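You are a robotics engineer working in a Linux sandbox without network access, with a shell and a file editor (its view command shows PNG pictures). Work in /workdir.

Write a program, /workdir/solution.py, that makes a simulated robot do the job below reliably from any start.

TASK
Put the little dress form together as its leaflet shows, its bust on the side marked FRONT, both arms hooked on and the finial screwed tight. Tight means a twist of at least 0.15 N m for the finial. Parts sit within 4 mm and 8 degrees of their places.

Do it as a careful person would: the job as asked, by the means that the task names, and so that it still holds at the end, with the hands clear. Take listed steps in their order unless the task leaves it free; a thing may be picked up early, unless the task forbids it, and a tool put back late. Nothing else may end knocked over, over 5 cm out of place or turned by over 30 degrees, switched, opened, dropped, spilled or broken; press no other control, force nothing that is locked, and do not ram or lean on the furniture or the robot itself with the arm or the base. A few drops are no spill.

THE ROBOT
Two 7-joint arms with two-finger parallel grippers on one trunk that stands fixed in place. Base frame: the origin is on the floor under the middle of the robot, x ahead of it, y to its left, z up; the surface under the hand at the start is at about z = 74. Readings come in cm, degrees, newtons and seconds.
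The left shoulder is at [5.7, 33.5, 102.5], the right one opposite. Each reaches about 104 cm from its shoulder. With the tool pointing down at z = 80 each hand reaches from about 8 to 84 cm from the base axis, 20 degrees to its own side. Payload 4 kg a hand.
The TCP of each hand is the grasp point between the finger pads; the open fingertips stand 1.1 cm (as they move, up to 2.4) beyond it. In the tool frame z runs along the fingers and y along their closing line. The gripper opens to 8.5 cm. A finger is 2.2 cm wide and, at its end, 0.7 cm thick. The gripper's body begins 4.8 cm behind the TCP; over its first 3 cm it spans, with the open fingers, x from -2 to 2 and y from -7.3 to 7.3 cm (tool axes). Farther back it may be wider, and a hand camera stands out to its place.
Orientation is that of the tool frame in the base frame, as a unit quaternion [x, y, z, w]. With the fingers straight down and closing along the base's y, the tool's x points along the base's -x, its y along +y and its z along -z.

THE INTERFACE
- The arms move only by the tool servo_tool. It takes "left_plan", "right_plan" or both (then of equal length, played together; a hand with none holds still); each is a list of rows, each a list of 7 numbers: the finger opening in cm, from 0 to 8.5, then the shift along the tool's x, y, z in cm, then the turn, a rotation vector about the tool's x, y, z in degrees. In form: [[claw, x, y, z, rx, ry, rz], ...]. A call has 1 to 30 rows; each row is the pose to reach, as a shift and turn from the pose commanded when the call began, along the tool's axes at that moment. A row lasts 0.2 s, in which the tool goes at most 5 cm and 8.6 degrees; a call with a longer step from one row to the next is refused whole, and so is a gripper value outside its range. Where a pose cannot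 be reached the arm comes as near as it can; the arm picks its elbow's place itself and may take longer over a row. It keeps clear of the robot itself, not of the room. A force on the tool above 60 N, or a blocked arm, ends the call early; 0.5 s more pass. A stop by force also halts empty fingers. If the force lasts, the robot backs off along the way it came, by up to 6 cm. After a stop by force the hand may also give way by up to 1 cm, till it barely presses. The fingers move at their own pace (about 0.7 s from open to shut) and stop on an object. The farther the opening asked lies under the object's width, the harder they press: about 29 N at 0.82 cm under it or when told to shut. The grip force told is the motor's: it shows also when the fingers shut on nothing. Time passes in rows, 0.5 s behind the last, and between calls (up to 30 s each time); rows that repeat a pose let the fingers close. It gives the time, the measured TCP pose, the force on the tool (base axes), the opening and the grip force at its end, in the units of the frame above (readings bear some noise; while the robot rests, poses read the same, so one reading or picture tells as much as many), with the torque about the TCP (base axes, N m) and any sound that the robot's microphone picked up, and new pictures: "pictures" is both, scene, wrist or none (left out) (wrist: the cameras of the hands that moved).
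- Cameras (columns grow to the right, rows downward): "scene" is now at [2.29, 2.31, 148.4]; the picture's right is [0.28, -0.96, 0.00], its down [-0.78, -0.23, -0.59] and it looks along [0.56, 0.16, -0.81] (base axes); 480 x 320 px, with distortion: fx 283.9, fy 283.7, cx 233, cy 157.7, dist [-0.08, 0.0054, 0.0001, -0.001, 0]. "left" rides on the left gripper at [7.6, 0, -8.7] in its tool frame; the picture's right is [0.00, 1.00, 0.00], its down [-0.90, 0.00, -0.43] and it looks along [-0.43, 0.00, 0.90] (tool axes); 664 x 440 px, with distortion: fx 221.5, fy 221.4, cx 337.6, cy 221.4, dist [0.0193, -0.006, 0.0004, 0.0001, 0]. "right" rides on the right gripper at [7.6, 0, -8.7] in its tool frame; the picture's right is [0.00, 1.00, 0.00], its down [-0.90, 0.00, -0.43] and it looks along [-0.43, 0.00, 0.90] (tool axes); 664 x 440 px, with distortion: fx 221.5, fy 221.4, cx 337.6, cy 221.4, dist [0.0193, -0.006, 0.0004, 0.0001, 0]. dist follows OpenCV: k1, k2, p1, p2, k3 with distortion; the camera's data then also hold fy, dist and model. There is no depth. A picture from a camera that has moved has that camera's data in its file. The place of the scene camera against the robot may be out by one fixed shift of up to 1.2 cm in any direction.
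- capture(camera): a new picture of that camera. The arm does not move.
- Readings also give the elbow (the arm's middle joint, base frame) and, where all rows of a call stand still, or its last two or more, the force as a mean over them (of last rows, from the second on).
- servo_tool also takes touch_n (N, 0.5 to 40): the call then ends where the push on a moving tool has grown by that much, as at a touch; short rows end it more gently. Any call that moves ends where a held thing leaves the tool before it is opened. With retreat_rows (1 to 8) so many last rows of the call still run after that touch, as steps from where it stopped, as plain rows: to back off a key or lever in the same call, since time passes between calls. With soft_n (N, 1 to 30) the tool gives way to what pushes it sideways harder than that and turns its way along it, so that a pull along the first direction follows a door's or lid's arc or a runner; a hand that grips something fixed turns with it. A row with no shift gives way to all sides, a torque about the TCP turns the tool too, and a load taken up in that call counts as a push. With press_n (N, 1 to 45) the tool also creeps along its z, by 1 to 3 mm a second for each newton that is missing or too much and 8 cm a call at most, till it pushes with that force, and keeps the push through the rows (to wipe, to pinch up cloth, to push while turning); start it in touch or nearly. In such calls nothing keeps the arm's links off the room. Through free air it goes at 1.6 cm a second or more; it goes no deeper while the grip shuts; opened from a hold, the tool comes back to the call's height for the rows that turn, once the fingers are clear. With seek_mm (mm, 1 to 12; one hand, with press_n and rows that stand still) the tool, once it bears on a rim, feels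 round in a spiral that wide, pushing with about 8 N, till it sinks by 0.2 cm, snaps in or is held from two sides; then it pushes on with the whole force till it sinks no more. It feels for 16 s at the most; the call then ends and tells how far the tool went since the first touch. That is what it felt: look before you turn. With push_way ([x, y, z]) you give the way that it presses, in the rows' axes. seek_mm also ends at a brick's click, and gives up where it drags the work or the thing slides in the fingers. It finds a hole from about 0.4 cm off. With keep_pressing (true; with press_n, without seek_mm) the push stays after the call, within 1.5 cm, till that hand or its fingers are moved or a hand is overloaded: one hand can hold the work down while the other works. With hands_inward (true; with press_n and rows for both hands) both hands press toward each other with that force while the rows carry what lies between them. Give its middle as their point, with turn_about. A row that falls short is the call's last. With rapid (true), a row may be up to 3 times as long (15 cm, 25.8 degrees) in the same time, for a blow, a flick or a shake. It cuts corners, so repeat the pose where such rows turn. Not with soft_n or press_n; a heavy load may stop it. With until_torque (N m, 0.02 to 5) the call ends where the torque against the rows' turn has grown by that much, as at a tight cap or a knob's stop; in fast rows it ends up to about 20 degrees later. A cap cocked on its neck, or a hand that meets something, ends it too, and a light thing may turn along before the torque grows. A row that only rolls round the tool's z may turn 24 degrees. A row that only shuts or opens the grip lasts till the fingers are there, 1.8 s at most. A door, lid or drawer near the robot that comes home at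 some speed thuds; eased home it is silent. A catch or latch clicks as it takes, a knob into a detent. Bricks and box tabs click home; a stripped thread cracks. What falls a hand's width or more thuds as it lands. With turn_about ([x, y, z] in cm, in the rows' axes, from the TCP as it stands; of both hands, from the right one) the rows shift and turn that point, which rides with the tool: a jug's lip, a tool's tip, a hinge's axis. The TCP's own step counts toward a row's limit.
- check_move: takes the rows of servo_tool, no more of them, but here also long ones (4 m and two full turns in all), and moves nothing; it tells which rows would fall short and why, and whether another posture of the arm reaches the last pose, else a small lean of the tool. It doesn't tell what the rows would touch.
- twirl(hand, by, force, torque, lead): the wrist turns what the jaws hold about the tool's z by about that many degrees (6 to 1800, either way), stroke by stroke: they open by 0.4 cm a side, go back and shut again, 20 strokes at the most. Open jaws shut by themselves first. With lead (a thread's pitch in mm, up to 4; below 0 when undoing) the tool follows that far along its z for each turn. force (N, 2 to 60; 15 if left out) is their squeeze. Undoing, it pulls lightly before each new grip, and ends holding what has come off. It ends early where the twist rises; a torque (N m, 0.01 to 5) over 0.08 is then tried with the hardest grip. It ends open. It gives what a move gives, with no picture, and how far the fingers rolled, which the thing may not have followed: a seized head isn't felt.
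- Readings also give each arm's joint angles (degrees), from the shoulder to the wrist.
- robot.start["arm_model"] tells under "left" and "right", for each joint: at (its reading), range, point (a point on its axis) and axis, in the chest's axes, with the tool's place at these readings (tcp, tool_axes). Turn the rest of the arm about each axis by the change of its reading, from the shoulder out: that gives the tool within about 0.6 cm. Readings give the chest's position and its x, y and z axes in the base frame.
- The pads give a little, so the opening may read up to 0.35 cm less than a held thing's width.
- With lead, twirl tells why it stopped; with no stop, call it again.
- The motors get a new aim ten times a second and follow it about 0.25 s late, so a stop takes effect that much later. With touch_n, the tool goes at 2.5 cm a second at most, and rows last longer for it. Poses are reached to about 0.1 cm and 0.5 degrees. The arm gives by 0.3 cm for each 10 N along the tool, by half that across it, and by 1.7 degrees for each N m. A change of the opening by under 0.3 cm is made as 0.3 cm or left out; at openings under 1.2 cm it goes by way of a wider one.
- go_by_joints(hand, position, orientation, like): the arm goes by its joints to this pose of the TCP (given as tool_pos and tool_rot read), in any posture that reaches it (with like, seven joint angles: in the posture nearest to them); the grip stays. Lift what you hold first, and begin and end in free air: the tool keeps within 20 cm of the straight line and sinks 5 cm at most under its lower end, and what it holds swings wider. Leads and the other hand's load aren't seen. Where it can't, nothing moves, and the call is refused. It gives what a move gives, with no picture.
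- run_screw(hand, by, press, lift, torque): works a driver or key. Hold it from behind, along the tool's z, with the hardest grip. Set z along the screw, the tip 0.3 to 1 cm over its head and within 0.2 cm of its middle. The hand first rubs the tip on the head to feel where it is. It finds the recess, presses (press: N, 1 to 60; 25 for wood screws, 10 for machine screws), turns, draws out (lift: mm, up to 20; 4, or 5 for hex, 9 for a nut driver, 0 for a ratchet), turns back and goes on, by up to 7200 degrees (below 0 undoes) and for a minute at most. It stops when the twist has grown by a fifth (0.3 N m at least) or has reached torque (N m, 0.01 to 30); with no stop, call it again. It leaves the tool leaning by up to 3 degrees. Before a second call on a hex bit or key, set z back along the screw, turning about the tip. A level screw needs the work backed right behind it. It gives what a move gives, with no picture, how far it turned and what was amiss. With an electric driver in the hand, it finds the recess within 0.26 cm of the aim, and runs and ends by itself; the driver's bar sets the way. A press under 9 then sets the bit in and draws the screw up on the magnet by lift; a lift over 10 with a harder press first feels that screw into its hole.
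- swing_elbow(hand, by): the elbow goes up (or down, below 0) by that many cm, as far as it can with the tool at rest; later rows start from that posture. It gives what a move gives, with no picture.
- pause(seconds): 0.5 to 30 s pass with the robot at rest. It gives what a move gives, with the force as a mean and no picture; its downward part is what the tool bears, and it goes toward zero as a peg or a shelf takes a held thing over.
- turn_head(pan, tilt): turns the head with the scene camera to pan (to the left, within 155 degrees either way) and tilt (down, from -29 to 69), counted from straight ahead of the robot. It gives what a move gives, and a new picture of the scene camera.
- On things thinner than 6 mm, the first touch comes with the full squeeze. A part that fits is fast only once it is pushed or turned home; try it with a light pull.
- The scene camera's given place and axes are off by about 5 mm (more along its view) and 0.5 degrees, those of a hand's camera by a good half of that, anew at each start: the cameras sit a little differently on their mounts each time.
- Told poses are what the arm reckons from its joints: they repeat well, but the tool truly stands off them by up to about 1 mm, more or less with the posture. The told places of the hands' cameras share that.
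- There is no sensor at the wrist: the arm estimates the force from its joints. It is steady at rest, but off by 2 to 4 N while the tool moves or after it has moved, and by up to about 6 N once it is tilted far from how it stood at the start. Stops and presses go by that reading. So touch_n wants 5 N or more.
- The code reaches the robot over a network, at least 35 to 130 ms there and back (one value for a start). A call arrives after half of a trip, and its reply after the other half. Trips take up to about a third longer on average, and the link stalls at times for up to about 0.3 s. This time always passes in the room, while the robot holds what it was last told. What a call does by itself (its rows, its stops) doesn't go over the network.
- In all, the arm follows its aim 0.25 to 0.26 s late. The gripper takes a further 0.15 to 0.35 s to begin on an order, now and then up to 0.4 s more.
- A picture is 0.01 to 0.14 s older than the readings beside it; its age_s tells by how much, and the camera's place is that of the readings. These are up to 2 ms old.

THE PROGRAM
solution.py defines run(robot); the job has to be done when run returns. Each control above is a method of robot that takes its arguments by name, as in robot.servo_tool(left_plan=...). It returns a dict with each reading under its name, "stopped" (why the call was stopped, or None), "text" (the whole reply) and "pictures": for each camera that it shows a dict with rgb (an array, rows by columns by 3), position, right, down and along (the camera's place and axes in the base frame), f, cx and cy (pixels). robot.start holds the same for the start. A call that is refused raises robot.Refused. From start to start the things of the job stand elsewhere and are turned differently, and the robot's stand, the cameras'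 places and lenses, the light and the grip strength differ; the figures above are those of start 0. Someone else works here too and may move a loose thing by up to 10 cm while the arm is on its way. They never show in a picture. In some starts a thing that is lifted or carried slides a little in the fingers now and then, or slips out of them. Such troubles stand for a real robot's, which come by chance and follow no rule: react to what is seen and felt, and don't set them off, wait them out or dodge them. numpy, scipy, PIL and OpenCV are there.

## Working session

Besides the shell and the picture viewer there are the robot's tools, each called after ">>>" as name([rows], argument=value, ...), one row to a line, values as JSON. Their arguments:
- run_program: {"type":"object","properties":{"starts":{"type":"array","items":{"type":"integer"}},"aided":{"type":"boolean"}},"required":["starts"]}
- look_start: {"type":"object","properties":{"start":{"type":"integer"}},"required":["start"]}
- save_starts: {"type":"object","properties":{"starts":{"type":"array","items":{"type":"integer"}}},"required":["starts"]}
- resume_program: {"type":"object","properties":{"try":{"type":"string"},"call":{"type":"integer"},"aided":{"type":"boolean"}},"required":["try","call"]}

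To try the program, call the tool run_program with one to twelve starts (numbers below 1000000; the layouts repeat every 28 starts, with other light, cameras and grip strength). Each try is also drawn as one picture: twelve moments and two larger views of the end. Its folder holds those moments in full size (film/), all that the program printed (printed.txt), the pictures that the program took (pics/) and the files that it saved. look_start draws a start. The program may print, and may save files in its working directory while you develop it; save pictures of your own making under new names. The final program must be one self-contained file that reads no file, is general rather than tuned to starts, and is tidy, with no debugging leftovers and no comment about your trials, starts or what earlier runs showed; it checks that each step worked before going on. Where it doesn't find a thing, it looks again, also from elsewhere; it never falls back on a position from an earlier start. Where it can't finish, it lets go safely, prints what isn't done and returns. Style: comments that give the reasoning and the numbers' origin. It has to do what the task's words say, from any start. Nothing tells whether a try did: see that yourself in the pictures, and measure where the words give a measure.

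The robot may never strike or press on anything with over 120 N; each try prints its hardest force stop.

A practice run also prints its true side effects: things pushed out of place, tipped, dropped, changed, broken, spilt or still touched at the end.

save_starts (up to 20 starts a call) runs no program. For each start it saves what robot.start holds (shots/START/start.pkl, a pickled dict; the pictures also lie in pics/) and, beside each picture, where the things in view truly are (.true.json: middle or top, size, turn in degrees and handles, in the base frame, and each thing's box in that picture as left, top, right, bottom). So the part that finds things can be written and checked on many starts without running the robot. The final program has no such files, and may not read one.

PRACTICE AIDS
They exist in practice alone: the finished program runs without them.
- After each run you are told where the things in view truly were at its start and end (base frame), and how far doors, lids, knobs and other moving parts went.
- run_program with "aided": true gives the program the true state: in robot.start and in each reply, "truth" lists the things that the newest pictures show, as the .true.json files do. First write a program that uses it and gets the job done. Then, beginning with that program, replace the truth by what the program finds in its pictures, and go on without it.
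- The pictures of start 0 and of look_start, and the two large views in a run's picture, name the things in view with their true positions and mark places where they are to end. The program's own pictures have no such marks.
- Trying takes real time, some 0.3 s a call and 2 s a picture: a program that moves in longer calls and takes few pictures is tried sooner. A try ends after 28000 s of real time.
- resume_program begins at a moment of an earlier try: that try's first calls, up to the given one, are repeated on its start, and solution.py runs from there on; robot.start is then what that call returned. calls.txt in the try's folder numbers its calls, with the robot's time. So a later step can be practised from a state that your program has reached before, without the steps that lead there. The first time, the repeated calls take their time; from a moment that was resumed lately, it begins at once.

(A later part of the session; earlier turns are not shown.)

```bash
cd /workdir && cat src/80_main.py src/00_head.py && cat dev/pitch.py && cat mk.sh mkfinal.sh dev/ev.sh
```

```text
# ---------------------------------------------------------------- the job

PATIENCE = 20       # steps for one part; it needs two to four if nothing goes wrong


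def fit_part(fitter, thing):
    """Works at a part till it is in its place. After any trouble the next step is planned afresh."""
    failures, blocked = 0, False    # the failures count in a row, with the part in the hand
    for step in range(PATIENCE):
        if step % 5 == 0:           # by now things stand otherwise, so what failed may work
            fitter.dead_ends.clear()
        try:
            if blocked:
                blocked = False
                fitter.untangle()
            if failures == 3:       # it may sit otherwise than is thought: on the table it is seen afresh
                failures = 0
                fitter.set_aside(fitter.holder(thing))
            else:
                fitter.advance(thing)
        except Trouble as trouble:
            print(f"Trouble: {trouble}.")
            failures, blocked = failures + 1, isinstance(trouble, Blocked)
        if not fitter.holder(thing):
            failures = 0
        if fitter.done(thing):
            return True
    return False


def clear_hands(fitter):
    """Puts down what is still held, and draws both hands back."""
    for _ in range(3):
        fitter.dead_ends.clear()
        try:
            for hand in fitter.hands.values():
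                if hand.load:
                    fitter.untangle()
                    fitter.set_aside(hand)
            fitter.untangle()
            return
        except Trouble as trouble:
            print(f"Trouble in clearing the hands: {trouble}.")


def run(robot):
    fitter = Fitter(robot)
    try:
        fitter.survey()
    except Trouble as trouble:      # the parts that are still missing are sought again below
        print(f"Trouble: {trouble}.")
    left = list(itertools.dropwhile(lambda name: fit_part(fitter, fitter.things[name]), ORDER))
    clear_hands(fitter)
    print(f"Not done: {', '.join(left)}." if left else "The dress form is together, and its finial is tight.")
"""Puts the little dress form together: pole, hip, waist, bust, two arms, neck cap and finial, in the leaflet's order.

Seeing. Each part is modelled as a few convex pieces. The hands' cameras look the table over; the
parts are found where no view sees the table's colour, and their outlines are then fitted to the
pictures' edges. The same fit tells how a part sits in the fingers and where the form stands.

Planning. The sections are pushed over a 23 cm pole at the edge of the arms' reach, so the grasp, the
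hand and the posture are chosen together, against a model of both arms and of all that is on the
table. A part that cannot be taken as it must be held is put down anew, or changes hands.

Fitting. One hand holds the part over the form, the other watches from the side, and the part is
steered into line before it is lowered by touch. Each step is checked by sight or by feel. After any
trouble the next step is planned afresh from what is then seen.
"""

import contextlib
import copy
import functools
import itertools
from collections import namedtuple

import cv2
import numpy as np
from scipy import ndimage
from scipy.spatial import ConvexHull, cKDTree
from scipy.spatial.distance import cdist
from scipy.spatial.transform import Rotation

HANDS = ("left", "right")
OTHER = {"left": "right", "right": "left"}
SIDE = {"left": 1.0, "right": -1.0}
UP = np.array([0.0, 0.0, 1.0])


class Trouble(Exception):
    """A step did not work out; the text says what was seen or felt."""


# ---------------------------------------------------------------- poses
# A pose is a 4 x 4 matrix. Lengths are in cm and angles in degrees throughout.

def unit(v):
    return np.asarray(v, float) / np.linalg.norm(v)


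def shift(x=0.0, y=0.0, z=0.0):
    pose = np.eye(4)
    pose[:3, 3] = x, y, z
    return pose


def turn(x=0.0, y=0.0, z=0.0):
    """The pose that turns by this rotation vector."""
    pose = np.eye(4)
    pose[:3, :3] = Rotation.from_rotvec([x, y, z], degrees=True).as_matrix()
    return pose


def inv(pose):
    out = np.eye(4)
    out[:3, :3] = pose[:3, :3].T
    out[:3, 3] = -pose[:3, :3].T @ pose[:3, 3]
    return out


def put(pose, points):
    """Points of a pose's own frame, given in its parent's frame."""
    return np.asarray(points, float) @ pose[:3, :3].T + pose[:3, 3]


def placed(pose, point):
    """The same axes at another place."""
    out = pose.copy()
    out[:3, 3] = point
    return out


def six(pose):
    """Shift and rotation vector of a pose."""
    return np.r_[pose[:3, 3], Rotation.from_matrix(pose[:3, :3]).as_rotvec(degrees=True)]


def from_six(v):
    return shift(*v[:3]) @ turn(*v[3:])


def clean(pose):
    """A pose rid of rounding errors, which would grow each time that it is fitted anew."""
    return from_six(six(pose))


def gap(a, b):
    """Distance and angle between two poses."""
    d = six(inv(a) @ b)
    return np.linalg.norm(d[:3]), np.linalg.norm(d[3:])


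def angle(u, v):
    return np.degrees(np.arccos(np.clip(unit(u) @ unit(v), -1, 1)))


def heading(v):
    return np.degrees(np.arctan2(v[1], v[0]))


def lean(head, tilt, flip=False):
    """Tool axes: fingers `tilt` off straight down, pointing towards `head`, closing level.

    The hand's camera is on the underside, or with `flip` on the upper side.
    """
    return turn(z=head) @ turn(y=180.0 - tilt) @ turn(z=180.0 * flip)


# python3 dev/pitch.py "run globs" kinds : in-hand pitch estimates against the nominal grasp
import sys; A=sys.argv[1:]; sys.argv=sys.argv[:1]
exec(open('dev/fake.py').read().split("better_reversed=")[0])
Watch.note=lambda *a:None
def cases(globs,kinds):
    for d in sorted(x for g in globs.split(',') for x in glob.glob('runs/'+g)):
        f=f'/tmp/cases_{d[5:]}.pkl'
        if not os.path.exists(f):
            L=load_log(d); out=[]; keys=sorted(L['states'])
            for k0,k in zip(keys,keys[1:]):
                S=L['states'][k]
                for n,h in S['hands'].items():
                    if h['load'] and h['final'] and not any(x['load'] for x in L['states'][k0]['hands'].values()):
                        first=[v for v in L['views'] if v['call']==k][-1:]
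                        nxt=min([x for x in keys if x>k])
                        vs=[v for v in L['views'] if k<v['call']<=nxt and v['loads']][:4]
                        if first and first[0]['loads'] and len(vs)>=2: out.append((d[5:],k,n,h['load'],L['start'],S,first[0],vs))
            for c in out: c[4]['pictures']={n:dict(p,rgb=p['rgb'][:16,:16]) for n,p in c[4]['pictures'].items()}
            pickle.dump(out,open(f,'wb'))
        for c in pickle.load(open(f,'rb')):
            if c[3] in kinds: yield c
def replay(c):
    run_,k,n,name,start,S,first,vs=c
    w=restore(Fitter,None,start,S); h=w.hands[n]; o=w.other(h); nominal=h.held=inv(first['tool'])@first['loads'][0][1]; kind=h.load.kind
    w.check_grasp(h,[as_view(first)]); res=[six(h.held@inv(nominal))[4]]; host=w.things[SEATS[kind][0]]; errs=[]
    for a,b in zip(vs[::2],vs[1::2]):
        h.tool,o.tool,o.gap=a['tool'],b['tool'],b['gap']
        try: w.measure([as_view(a),as_view(b)],host,h)
        except Trouble as t: print(t)
        res.append(six(h.held@inv(nominal))[4]); T=b['truth'][kind][0]; p=h.tool@h.held; H=b['truth'][host.kind][0]
        errs=(put(p,h.load.solid.middle)-T['centre'])-(host.middle-H['centre']); tt=min(T['tilt'],180-T['tilt'])
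    return res,errs,angle(p[:3,2],UP),tt,angle((h.tool@nominal)[:3,2],UP)
if __name__=='__main__':
    if len(A)>2: exec(open(A[2]).read())
    R=[]
    for c in cases(A[0],A[1].split(',')):
        res,errs,est,tt,nom=replay(c); R.append((res[0],res[-1],*errs))
        if abs(res[-1])>1.2 or abs(nom-tt)>1.2 or np.abs(errs).max()>0.2: print(c[0],c[1],c[3],'pitch',np.array(res),'err',errs,f'est tilt {est:.1f} true {tt} nominal {nom:.1f}',flush=True)
    R=np.array(R); print(len(R),'rms',np.sqrt((R**2).mean(0)),'mean',R.mean(0),'median abs',np.median(abs(R),0))
#!/bin/bash
# mk.sh test-file "RESUME=None;UPTO=8"
cd /workdir; (cat src/*.py dev/hooks.py dev/quiet.py; echo "$2"; cat dev/$1) > solution.py; python3 -c "import ast;ast.parse(open('solution.py').read())"
#!/bin/bash
# the final program: the sources without the logging calls
cd /workdir; python3 - <<'P'
import glob,re,ast
s=''.join(open(f).read() for f in sorted(glob.glob('src/*.py')))
s=re.sub(r'^ *self\.note\(.*\n','',s,flags=re.M)
s=s.replace('\n    def note(self, *details):\n        pass\n','')
s=s.rstrip('\n')+'\n'
ast.parse(s); assert 'note(' not in s
open('solution.py','w').write(s)
P
#!/bin/bash
# ev.sh RUN... : the events of these runs
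for d in "$@"; do for r in /workdir/runs/$d*; do echo "--- $(basename $r)"; grep "Trouble\|stopped\|TEXT\|left out\|On the form\|TOPPLED\|FOUND\|no topple\|LEFT\|Error\|Not done\|not drawn" $(ls $r/dev.txt $r/printed.txt 2>/dev/null | head -1) | grep -v "changed by as much" | cut -c1-${W:-165} | uniq -c | sed 's/^ *1 //' | head -${N:-30}; done; done
```

```bash
cd /workdir && for d in runs/02[5689]_start*; do echo "$d: $(grep -a '^twist\| twist ' $d/dev.txt | awk '{print $0}' | head -0)"; done; grep -a "twist" runs/028_start48/dev.txt | head -40
```

```text
runs/025_start0: 
runs/025_start10: 
runs/025_start2: 
runs/025_start3: 
runs/025_start4: 
runs/025_start5: 
runs/025_start6: 
runs/025_start7: 
runs/025_start8: 
runs/025_start9: 
runs/026_start11: 
runs/026_start13: 
runs/026_start14: 
runs/026_start15: 
runs/026_start17: 
runs/026_start19: 
runs/026_start21: 
runs/026_start22: 
runs/028_start39: 
runs/028_start40: 
runs/028_start41: 
runs/028_start42: 
runs/028_start43: 
runs/028_start45: 
runs/028_start46: 
runs/028_start47: 
runs/028_start48: 
runs/028_start50: 
runs/028_start51: 
runs/028_start52: 
runs/029_start28: 
runs/029_start29: 
runs/029_start30: 
runs/029_start31: 
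runs/029_start32: 
runs/029_start43: 
runs/029_start44: 
runs/029_start46: 
runs/029_start49: 
runs/029_start53: 
runs/029_start54: 
runs/029_start55: 
  [444] twist finial: 0.05 0.49
  [448] twist finial: -0.01 0.46
  [452] twist finial: 0.03 0.43
  [456] twist finial: 0.03 0.4
  [460] twist finial: 0.02 0.38
  [464] twist finial: 0.0 0.35
  [468] twist finial: 0.04 0.32
  [472] twist finial: 0.07 0.29
  [476] twist finial: -0.01 0.26
  [480] twist finial: 0.07 0.24
  [484] twist finial: -0.02 0.21
  [488] twist finial: 0.08 0.18
  [492] twist finial: 0.02 0.15
  [496] twist finial: 0.02 0.13
  [500] twist finial: -0.04 0.1
  [504] twist finial: 0.05 0.07
  [508] twist finial: -0.01 0.04
  [512] twist finial: 0.04 0.01
  [516] twist finial: 0.03 0.0
  [520] twist finial: 0.0 0.0
  [524] twist finial: 0.01 0.0
  [528] twist finial: 0.18 0.0
  [532] twist finial: 0.12 0.0
  [536] twist finial: 0.07 0.0
  [540] twist finial: 0.07 0.0
  [544] twist finial: 0.1 0.0
  [548] twist finial: 0.09 0.0
  [552] twist finial: 0.03 0.0
  [556] twist finial: 0.11 0.0
  [560] twist finial: -0.02 0.0grep: runs/025_start0/dev.txt: No such file or directory
grep: runs/025_start10/dev.txt: No such file or directory
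grep: runs/025_start2/dev.txt: No such file or directory
grep: runs/025_start3/dev.txt: No such file or directory
grep: runs/025_start4/dev.txt: No such file or directory
grep: runs/025_start5/dev.txt: No such file or directory
grep: runs/025_start6/dev.txt: No such file or directory
grep: runs/025_start7/dev.txt: No such file or directory
grep: runs/025_start8/dev.txt: No such file or directory
grep: runs/025_start9/dev.txt: No such file or directory
grep: runs/026_start11/dev.txt: No such file or directory
grep: runs/026_start13/dev.txt: No such file or directory
grep: runs/026_start14/dev.txt: No such file or directory
grep: runs/026_start15/dev.txt: No such file or directory
grep: runs/026_start17/dev.txt: No such file or directory
grep: runs/026_start19/dev.txt: No such file or directory
grep: runs/026_start21/dev.txt: No such file or directory
grep: runs/026_start22/dev.txt: No such file or directory
```

```bash
cd /workdir && for d in runs/02[5689]_start*; do f=$(ls $d/dev.txt $d/printed.txt 2>/dev/null | head -1); echo "$(basename $d): $(grep -a 'twist finial' $f | awk '{printf "%d ", $4*100}')"; done; tail -30 runs/028_start48/dev.txt; ls runs/028_start48; cat src/40_rig.py
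```

```text
025_start0: 2 2 2 3 3 2 5 2 3 2 4 2 3 2 3 2 2 2 2 1 2 25 
025_start10: 5 2 2 4 2 5 3 2 3 2 2 -1 2 4 -3 2 2 1 3 2 5 25 
025_start2: 4 3 2 2 -1 1 0 1 3 6 1 3 3 4 2 3 3 2 2 2 0 28 
025_start3: 0 2 3 2 4 3 4 3 3 3 -4 1 2 3 2 -1 3 2 1 1 3 -5 9 16 22 
025_start4: 2 2 1 0 3 2 1 3 1 2 2 0 -5 8 1 4 3 3 4 3 3 17 23 
025_start5: 4 3 2 -2 3 6 1 1 5 -1 2 1 2 2 2 3 2 1 3 2 3 19 21 
025_start6: 5 0 4 3 1 8 5 4 2 3 3 6 1 2 3 0 2 1 7 3 2 11 12 15 9 20 26 
025_start7: 2 1 0 0 3 1 1 3 -3 1 1 4 1 2 2 2 2 2 3 -1 5 26 
025_start8: 3 2 2 2 2 4 2 2 2 3 -1 2 1 1 2 2 2 3 2 1 2 10 14 17 12 4 10 10 10 1 5 6 23 
025_start9: 
026_start11: 
026_start13: 
026_start14: 
026_start15: 
026_start17: 
026_start19: 
026_start21: 
026_start22: 
028_start39: 1 3 0 2 2 1 4 2 10 4 2 2 1 1 3 1 1 2 3 2 1 3 22 
028_start40: 2 2 1 2 3 3 3 4 3 1 2 3 1 1 1 1 3 2 2 2 4 21 
028_start41: -2 6 2 3 1 2 2 2 4 1 3 2 3 2 3 1 2 3 3 2 4 2 21 
028_start42: 1 1 1 5 5 3 3 3 9 5 5 5 2 1 3 4 3 2 2 8 3 17 21 
028_start43: -2 5 -8 4 1 1 5 0 1 6 2 3 2 4 4 2 3 2 1 1 2 25 
028_start45: 4 2 1 2 2 1 2 2 4 0 1 1 3 0 1 0 2 2 2 1 4 34 
028_start46: 
028_start47: 0 0 2 -2 4 1 7 -2 2 3 1 3 4 1 1 1 0 2 4 3 3 32 
028_start48: 5 -1 3 3 2 0 4 7 -1 7 -2 8 2 2 -4 5 -1 4 3 0 1 18 12 7 7 10 9 3 11 -2 
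028_start50: 6 -3 1 -4 2 -4 -10 -3 -2 1 2 4 1 1 0 0 1 3 2 5 6 6 23 
028_start51: 2 -2 2 1 2 1 3 2 2 2 1 2 2 2 0 3 1 0 3 3 4 41 
028_start52: 1 3 2 1 5 2 1 3 0 2 2 2 2 3 3 3 4 3 2 1 4 26 
029_start28: 3 5 5 2 4 2 2 -2 4 1 4 3 3 1 2 2 2 3 2 1 3 32 
029_start29: 1 1 2 2 2 5 2 2 2 3 3 1 2 2 3 3 3 1 0 4 3 17 17 25 
029_start30: 0 3 3 1 1 2 1 2 4 2 0 2 3 4 2 1 2 2 3 2 3 11 8 13 20 24 
029_start31: 2 2 3 3 3 3 4 2 3 6 2 2 3 2 3 3 6 5 1 2 4 24 
029_start32: 4 2 4 2 1 5 2 2 4 5 2 1 1 3 4 0 1 2 3 1 3 14 32 
029_start43: -2 3 4 0 2 4 3 5 2 3 4 -1 3 3 -3 -1 0 0 4 1 2 16 22 
029_start44: 3 -1 3 1 1 3 1 3 2 1 1 2 0 2 2 2 2 2 3 3 5 13 11 12 10 10 15 14 27 
029_start46: -2 5 -3 3 0 3 5 3 5 1 1 2 3 2 3 1 2 2 5 1 5 32 
029_start49: 2 2 0 1 3 0 2 3 1 0 1 2 3 2 2 2 2 3 2 2 3 20 33 
029_start53: 1 2 3 1 1 4 1 2 3 1 1 0 0 2 4 4 2 2 2 3 5 21 
029_start54: 
029_start55: 3 3 3 0 4 3 6 4 -1 0 4 1 4 2 2 2 2 4 2 2 2 17 16 23 
  [476] twist finial: -0.01 0.26
  [480] twist finial: 0.07 0.24
  [484] twist finial: -0.02 0.21
  [488] twist finial: 0.08 0.18
  [492] twist finial: 0.02 0.15
  [496] twist finial: 0.02 0.13
  [500] twist finial: -0.04 0.1
  [504] twist finial: 0.05 0.07
  [508] twist finial: -0.01 0.04
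  [512] twist finial: 0.04 0.01
  [516] twist finial: 0.03 0.0
  [520] twist finial: 0.0 0.0
  [524] twist finial: 0.01 0.0
  [528] twist finial: 0.18 0.0
  [532] twist finial: 0.12 0.0
  [536] twist finial: 0.07 0.0
  [540] twist finial: 0.07 0.0
  [544] twist finial: 0.1 0.0
  [548] twist finial: 0.09 0.0
  [552] twist finial: 0.03 0.0
  [556] twist finial: 0.11 0.0
  [560] twist finial: -0.02 0.0
  [567|v102] form foot: sup 0.76/666 ch [-0.02 -0.03 -0.04 -0.01  0.01 -1.34] [63.43 -9.92 75.27] tilt 0.2 yaw 176.4 | err [-0.07  0.08 -0.03] true yaw -91.0 tilt 0
  [567|v102] host finial: sup 0.79/89 ch [ 0.02 -0.02 -0.03  0.01  0.   -0.01] [63.43 -9.96 98.56] tilt 0.1 yaw 41.6 | err [-0.07  0.04 -0.04] true yaw 177.0 tilt 0
LEFT []
[567 t=1285 cpu=202] park left [[  5.9  38.2 -17.6  52.3  -2.
[570 t=1294 cpu=202] park left
[570 t=1294 cpu=202] park right
END t 1298.2 cpu 202.142912588
== end state 572
calls.txt
dev.txt
film
film.png
log.pkl
pics
printed.txt
solution.py
# ---------------------------------------------------------------- moving and looking

class Slipped(Trouble):
    """The part is no longer between the fingers."""


class Blocked(Trouble):
    """No way is found for an arm, from where the arms now stand."""


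class Refusal(Trouble):
    """The robot has refused a call, and has not moved."""


class Hand:
    """One arm with its gripper and camera."""

    def __init__(self, start, name):
        self.name, self.chain = name, Chain(start, name)
        self.mount = np.zeros(6)        # the camera's true pose in its told frame
        self.aim = None                 # the pose last commanded
        self.opening = OPEN             # the opening last commanded
        self.load = None                # the Thing in its fingers,
        self.held = None                # that thing's pose in the tool frame,
        self.width = None               # its width there,
        self.final = False              # and whether the grasp is meant for fitting it
        self.update(start)
        self.aim = self.tool
        self.camera = inv(self.tool) @ View(start["pictures"][name], self.mount).told

    def update(self, reply):
        self.tool = shift(*reply[self.name + "_tool_pos"])
        self.tool[:3, :3] = Rotation.from_quat(reply[self.name + "_tool_rot"]).as_matrix()
        self.joints = np.array(reply[self.name + "_joint angles"], float)
        self.gap = float(reply[self.name + "_grip_width"])
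        self.torque = np.array(reply[self.name + "_wrist_torque"], float)

    @property
    def grasp(self):
        """How it holds its load."""
        return Grasp(inv(self.held), self.width)

    def carried(self):
        return [(self.load.solid, self.tool @ self.held)] if self.load else []

    def solids(self):
        return [(hand_at(self.gap), self.tool)] + self.carried()


# An arm as a chain of balls: (from this joint's point, to that one, the share of the way, radius). The
# elbow and the wrist are each two housings side by side, and stand out well beyond the links.
BALLS = [(a, b, share, radius) for a, b, radius in ((1, 3, 6.0), (3, 5, 5.5)) for share in np.arange(1, 7) / 7]
BALLS += [(3, 3, 0, 8.5), (5, 5, 0, 6.3)] + [(5, 6, share, 4.8) for share in (0.4, 0.7, 1)]
# Where the left hand may wait, best first; the right hand mirrors them.
PARKS = [(38, 33, 105), (48, 36, 122), (28, 50, 108), (56, 38, 110)]
TRUNK = np.array([(0, 0, z) for z in range(80, 156, 5)], float)     # the mast with the head on it


class Rig:
    """The robot, and what it knows of the table."""

    def __init__(self, robot):
        self.robot = robot
        self.hands = {name: Hand(robot.start, name) for name in HANDS}
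        self.things = {name: Thing(name, name.split()[0]) for name in
                       ("foot", "bust", "hip", "waist", "pole", "arm 1", "arm 2", "finial", "cap")}
        self.room = None
        self.dead_ends = []     # (hand, pose) to which no way was found; they are not planned again

    def other(self, hand):
        return self.hands[OTHER[hand.name]]

    def call(self, control, **arguments):
        try:
            reply = getattr(self.robot, control)(**arguments)
        except self.robot.Refused as refusal:
            raise Refusal(str(refusal)) from None
        if control != "capture":        # a picture comes without readings
            for hand in self.hands.values():
                hand.update(reply)
        return reply

    def known(self, *but):
        """(solid, pose) of the parts that are neither lost nor held."""
        return [(t.solid, t.pose) for t in self.things.values() if t.pose is not None and t not in but]

    # ------------------------------------------------------------ looking

    def view_of(self, hand, picture):
        view = View(picture, hand.mount, hand.tool, hand.gap)
        # The camera's told place strays from the tool's by a millimetre; it is the tool that is steered.
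        view.told[:3, 3] += hand.tool[:3, 3] - (view.told @ inv(hand.camera))[:3, 3]
        view.hides = [(hand_at(h.gap, with_camera=h is not hand), h.tool) for h in self.hands.values()]
        return view

    def look(self, hand):
        return self.view_of(hand, self.call("capture", camera=hand.name)["pictures"][hand.name])

    # ------------------------------------------------------------ keeping clear

    def obstacles(self, *but, beside=None):
        """Points on everything to keep clear of; with `beside`, on that hand's fellow too."""
        solids = self.known(*but) + (self.other(beside).solids() if beside else [])
        return np.vstack([self.room.clutter, skins(solids)])

    def hand_clearance(self, poses, opening, points):
        """The least distance of the hand in these poses from the points and walls, and from the table."""
        shape, least, lowest = hand_at(opening), 5.0, np.inf
        points = around(points, np.vstack([put(pose, shape.points) for pose in poses]), 3.0)
        for pose in poses:
            least = min(least, shape.distance(put(inv(pose), points), 3.0).min(initial=5.0))
            table, walls = self.room.distance(put(pose, shape.points))
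            least, lowest = min(least, walls.min()), min(lowest, table.min())
        return least, lowest

    def load_clearance(self, solid, poses, points):
        least, points = 5.0, around(points, np.vstack([put(pose, solid.points) for pose in poses]), 3.0)
        for pose in poses:
            least = min(least, solid.distance(put(inv(pose), points), 3.0).min(initial=5.0),
                        self.room.distance(put(pose, solid.points))[1].min())
        return least

    def link_clearance(self, hand, path, points, fellow=None, alone=False):
        """The least distance of the arm's links from the points, the other arm and (unless `alone`) the room."""
        def balls(chain, joints):
            at = chain.forward(joints)[1]
            return (np.vstack([at[:, a] + share * (at[:, b] - at[:, a]) for a, b, share, _ in BALLS]),
                    np.repeat([radius for *_, radius in BALLS], len(at)))
        centres, radii = balls(hand.chain, path)
        least = 5.0 if alone else min((cdist(TRUNK, centres) - radii - 12).min(),
                                      (np.minimum(*self.room.distance(centres)) - radii).min())
        points = around(points, centres, radii.max() + 5)[::2]
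        if len(points):
            distances = cKDTree(points, balanced_tree=False).query(centres, distance_upper_bound=14)[0]
            least = min(least, (distances - radii).min())
        if fellow is not None:
            theirs, their_radii = balls(self.other(hand).chain, fellow)
            tools = hand.chain.forward(path)[0]
            body = np.concatenate([put(tool, [(0, 0, -6), (0, 0, -14)]) for tool in tools])
            centres, radii = np.vstack([centres, body]), np.r_[radii, np.full(len(body), 8.0)]
            least = min(least, (cdist(centres, theirs) - radii[:, None] - their_radii).min())
        return least

    def clearance(self, hand, path, points):
        """The least room that the arm, hand and load have along a row of postures."""
        poses = hand.chain.forward(path)[0]
        least = min(self.link_clearance(hand, path, points, self.other(hand).joints),
                    *self.hand_clearance(poses, max(hand.gap, hand.opening), points))
        if hand.load:
            poses = poses @ hand.held
            least = min(least, self.load_clearance(hand.load.solid, poses, points),
                        min(put(pose, hand.load.solid.points)[:, 2].min() for pose in poses) - self.room.table)
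        return least

    # ------------------------------------------------------------ short moves

    def servo(self, hand, poses, **options):
        """Leads the tool through these poses. Gives why it stopped early, or None."""
        poses = list(poses) + [poses[-1]] * 2       # two more rows let it settle
        for first in range(0, len(poses), 30):
            part, base = poses[first:first + 30], hand.aim
            rows = [[float(hand.opening), *six(inv(base) @ pose).tolist()] for pose in part]
            stopped = self.call("servo_tool", pictures="none", **{hand.name + "_plan": rows}, **options)["stopped"]
            hand.aim = hand.tool if stopped else clean(part[-1])
            self.check_load(hand)
            if stopped:
                return stopped
        return None

    def move(self, hand, goal, step=3.0, **options):
        return self.servo(hand, between(hand.aim, goal, step), **options)

    def move_free(self, hand, goal, step=2.0):
        """A straight move on which nothing ought to be met."""
        stopped = self.move(hand, goal, step)
        distance, turned_by = gap(hand.tool, goal)
        if stopped or distance > 0.9 or turned_by > 3:
            hand.aim = hand.aim if stopped else hand.tool
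            raise Trouble(f"the {hand.name} hand ended {distance:.1f} cm short of its goal ({stopped})")

    def true_aim(self, hand, goal):
        """What to command so that the readings, which trail the aim a little, come to `goal`."""
        return placed(hand.aim @ inv(hand.tool) @ goal, goal[:3, 3] + hand.aim[:3, 3] - hand.tool[:3, 3])

    def grip(self, hand, opening):
        hand.opening = float(np.clip(opening, 0, OPEN))
        self.call("servo_tool", pictures="none", **{hand.name + "_plan": [[hand.opening] + [0.0] * 6] * 2})

    def check_load(self, hand):
        """The pads give by 0.35 cm at the most, so fingers that have shut further are empty."""
        if hand.load and hand.gap < hand.width - 0.55:
            lost, hand.load = hand.load, None
            raise Slipped(f"the {lost.name} has slipped out of the {hand.name} hand")

    # ------------------------------------------------------------ long moves

    def waypoints(self, hand, goal, scattered):
        """Both ends of a way, then the same raised or drawn back, then some scattered round those."""
        chain, nodes = hand.chain, [hand.joints, goal]
        for joints in nodes[:2]:
            tool = chain.forward(joints)[0][0]
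            home = (44, chain.side * 18, tool[2, 3]) - tool[:3, 3]
            for back, rise in ((0, 6), (0, 14), (0.3, 8), (0.6, 8), (0.6, 18), (1, 12), (1, 24), (-0.3, 10)):
                path = chain.follow(joints, between(tool, shift(*(back * home + rise * UP)) @ tool, 6.0))
                if path is not None:
                    nodes.append(path[-1])
        nodes += [np.r_[(a[:6] + b[:6]) / 2, c[6]] for a, b in zip(nodes[5:7], nodes[:-3:-1]) for c in (a, b)]
        random = np.random.default_rng(0)
        more = np.array([random.dirichlet([0.5, 0.5]) @ random.choice(nodes, 2) + random.normal(0, 12, 7)
                         for _ in range(scattered)]).reshape(-1, 7)
        return nodes + list(more[chain.within(more)])

    def route(self, hand, goal, scattered=0):
        """Postures to pass on the way to a posture: the shortest clear chain of straight lines in the joints."""
        nodes, points = self.waypoints(hand, goal, scattered), self.obstacles(beside=hand)
        rooms = [self.clearance(hand, node[None], points) for node in nodes]
        if rooms[1] < 0:
            return None
        tips = hand.chain.forward(nodes)[0][:, :3, 3]
        cost = {(a, b): 8 + np.linalg.norm(tips[a] - tips[b]) + 0.15 * np.abs(nodes[a] - nodes[b]).max()
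                for a, b in itertools.permutations(range(len(nodes)), 2) if all(k < 2 or rooms[k] > 2 for k in (a, b))}
        checked = set()
        for _ in range(300):
            best = {0: (0.0, [0])}
            for _ in range(4):
                for (a, b), length in cost.items():
                    if a in best and best[a][0] + length < best.get(b, (np.inf,))[0]:
                        best[b] = (best[a][0] + length, best[a][1] + [b])
            if 1 not in best:
                break
            order = best[1][1]
            for a, b in zip(order, order[1:]):
                if (a, b) not in checked:
                    # A way keeps 2 cm of room, or nearly as much as its ends have.
                    count = int(np.abs(nodes[a] - nodes[b]) @ (0.5, 0.5, 0.35, 0.35, 0.2, 0.2, 0.1) / 1.2) + 2
                    least = min(2.0, *(rooms[k] - 0.2 * abs(rooms[k]) - 0.1 for k in (a, b)))
                    if self.clearance(hand, np.linspace(nodes[a], nodes[b], count), points) < least:
                        del cost[a, b]
                        break
                    checked.add((a, b))
            else:
                return [nodes[k] for k in order[1:]]
        return None

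    def travel(self, hand, joints, alone=False):
        """Takes the arm to a posture. Unless it is to go `alone`, the other arm makes way if it has to."""
        if np.abs(joints - hand.joints).max() < 0.5:
            return
        stops = self.route(hand, joints)
        if stops is None and not alone and self.park(self.other(hand), np.linspace(hand.joints, joints, 12)):
            stops = self.route(hand, joints)
        stops = stops or self.route(hand, joints, 40)
        if stops is None:
            raise Blocked(f"the {hand.name} arm finds no clear way")
        for stop in stops:
            # Short legs hold the robot to the line that was checked.
            count = int((np.abs(stop - hand.joints) / (35, 35, 45, 45, 60, 45, 110)).max()) + 1
            for posture in np.linspace(hand.joints, stop, count + 1)[1:]:
                self.leg(hand, posture)

    def leg(self, hand, posture, halvings=2):
        """One move by the joints. If the robot refuses it, it is halved, and at last led by rows."""
        goal = hand.chain.forward(posture)[0][0]
        try:
            stopped = self.call("go_by_joints", hand=hand.name, position=goal[:3, 3].tolist(), like=posture.tolist(),
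                                orientation=Rotation.from_matrix(goal[:3, :3]).as_quat().tolist())["stopped"]
        except Refusal:
            if halvings:
                self.leg(hand, (hand.joints + posture) / 2, halvings - 1)
                self.leg(hand, posture, halvings - 1)
                return
            stopped = self.move(hand, goal, 0.5, touch_n=15)
        arrived = not stopped and gap(hand.tool, goal)[0] < 0.6
        hand.aim = goal if arrived else hand.tool
        self.check_load(hand)
        if not arrived:
            raise Trouble(f"the {hand.name} arm was stopped on its way ({stopped})")

    def posture_for(self, hand, poses, points, fellow=None, room=1.5):
        """A posture for the first pose from which the arm can go straight on through the others."""
        if any(tried is hand and np.less(gap(pose, poses[0]), (2.5, 12)).all() for tried, pose in self.dead_ends):
            return None
        line = through(poses)
        for joints in hand.chain.postures(poses[0])[:5]:
            path = hand.chain.follow(joints, line)
            if path is not None and self.link_clearance(hand, path, points, fellow) > room:
                return joints
        return None

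    def go_to(self, hand, *poses, fellow=None):
        """Takes the tool to the first pose, in a posture that suits the others too.

        The other arm makes way, unless it holds something or has to stay in the posture `fellow`.
        """
        joints, other = self.posture_for(hand, poses, self.obstacles(), fellow), self.other(hand)
        if joints is None:      # things stand a little otherwise than when the move was planned
            joints = self.posture_for(hand, poses, self.obstacles(), fellow, 0.7)
        if joints is None:
            self.dead_ends.append((hand, poses[0]))
            raise Blocked(f"the {hand.name} arm has no posture for its next move")
        alone, ahead = fellow is not None or other.load is not None, hand.chain.follow(joints, [poses[0], *poses])
        ahead = joints[None] if ahead is None else ahead
        if not alone and self.room_beside(other, other.joints, ahead) < 2.9:
            self.park(other, ahead)
        try:
            self.travel(hand, joints, alone)
        except Blocked:
            self.dead_ends.append((hand, poses[0]))
            raise

    def room_beside(self, hand, joints, busy):
        """The room between an empty hand's arm in this posture, and the other arm in the postures `busy`."""
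        other, points = self.other(hand), put(hand.chain.forward(joints)[0][0], hand_at(OPEN).skin)
        return min(self.link_clearance(other, busy, points, joints, alone=True),
                   self.hand_clearance(other.chain.forward(busy)[0], OPEN, points)[0])

    def park(self, hand, busy=None):
        """Draws a hand back, high over the table, and out of the way of the other arm's postures `busy`.

        Tells if it had to move.
        """
        side, points, options = hand.chain.side, self.obstacles(), []
        for rank, (x, y, z) in enumerate(PARKS):
            for head in (90, 180, 270):
                pose = placed(lean(side * head, 0), (x, side * y, z))
                joints = self.posture_for(hand, [pose], points)
                if joints is not None and self.hand_clearance([pose], OPEN, points)[0] > 2.5:
                    room = 3.0 if busy is None else min(3.0, self.room_beside(hand, joints, busy))
                    options.append((10 * (2.9 - room) + rank + abs(joints[6] - hand.joints[6]) / 200, joints))
            if any(cost < rank + 1 for cost, _ in options):
                break
        for _, joints in sorted(options, key=lambda option: option[0])[:3]:
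            if np.linalg.norm(hand.chain.forward(joints)[0][0, :3, 3] - hand.tool[:3, 3]) < 3:
                return False
            with contextlib.suppress(Blocked):
                self.travel(hand, joints, alone=busy is not None)
                return True
        raise Blocked(f"the {hand.name} arm finds no way to a place to wait")

    def untangle(self):
        """Draws both arms back, first the one that can get out."""
        left, right = self.hands.values()
        try:
            self.park(left, right.joints[None])
        except Blocked:
            self.park(right, left.joints[None])
        self.park(left)
        self.park(right)
```

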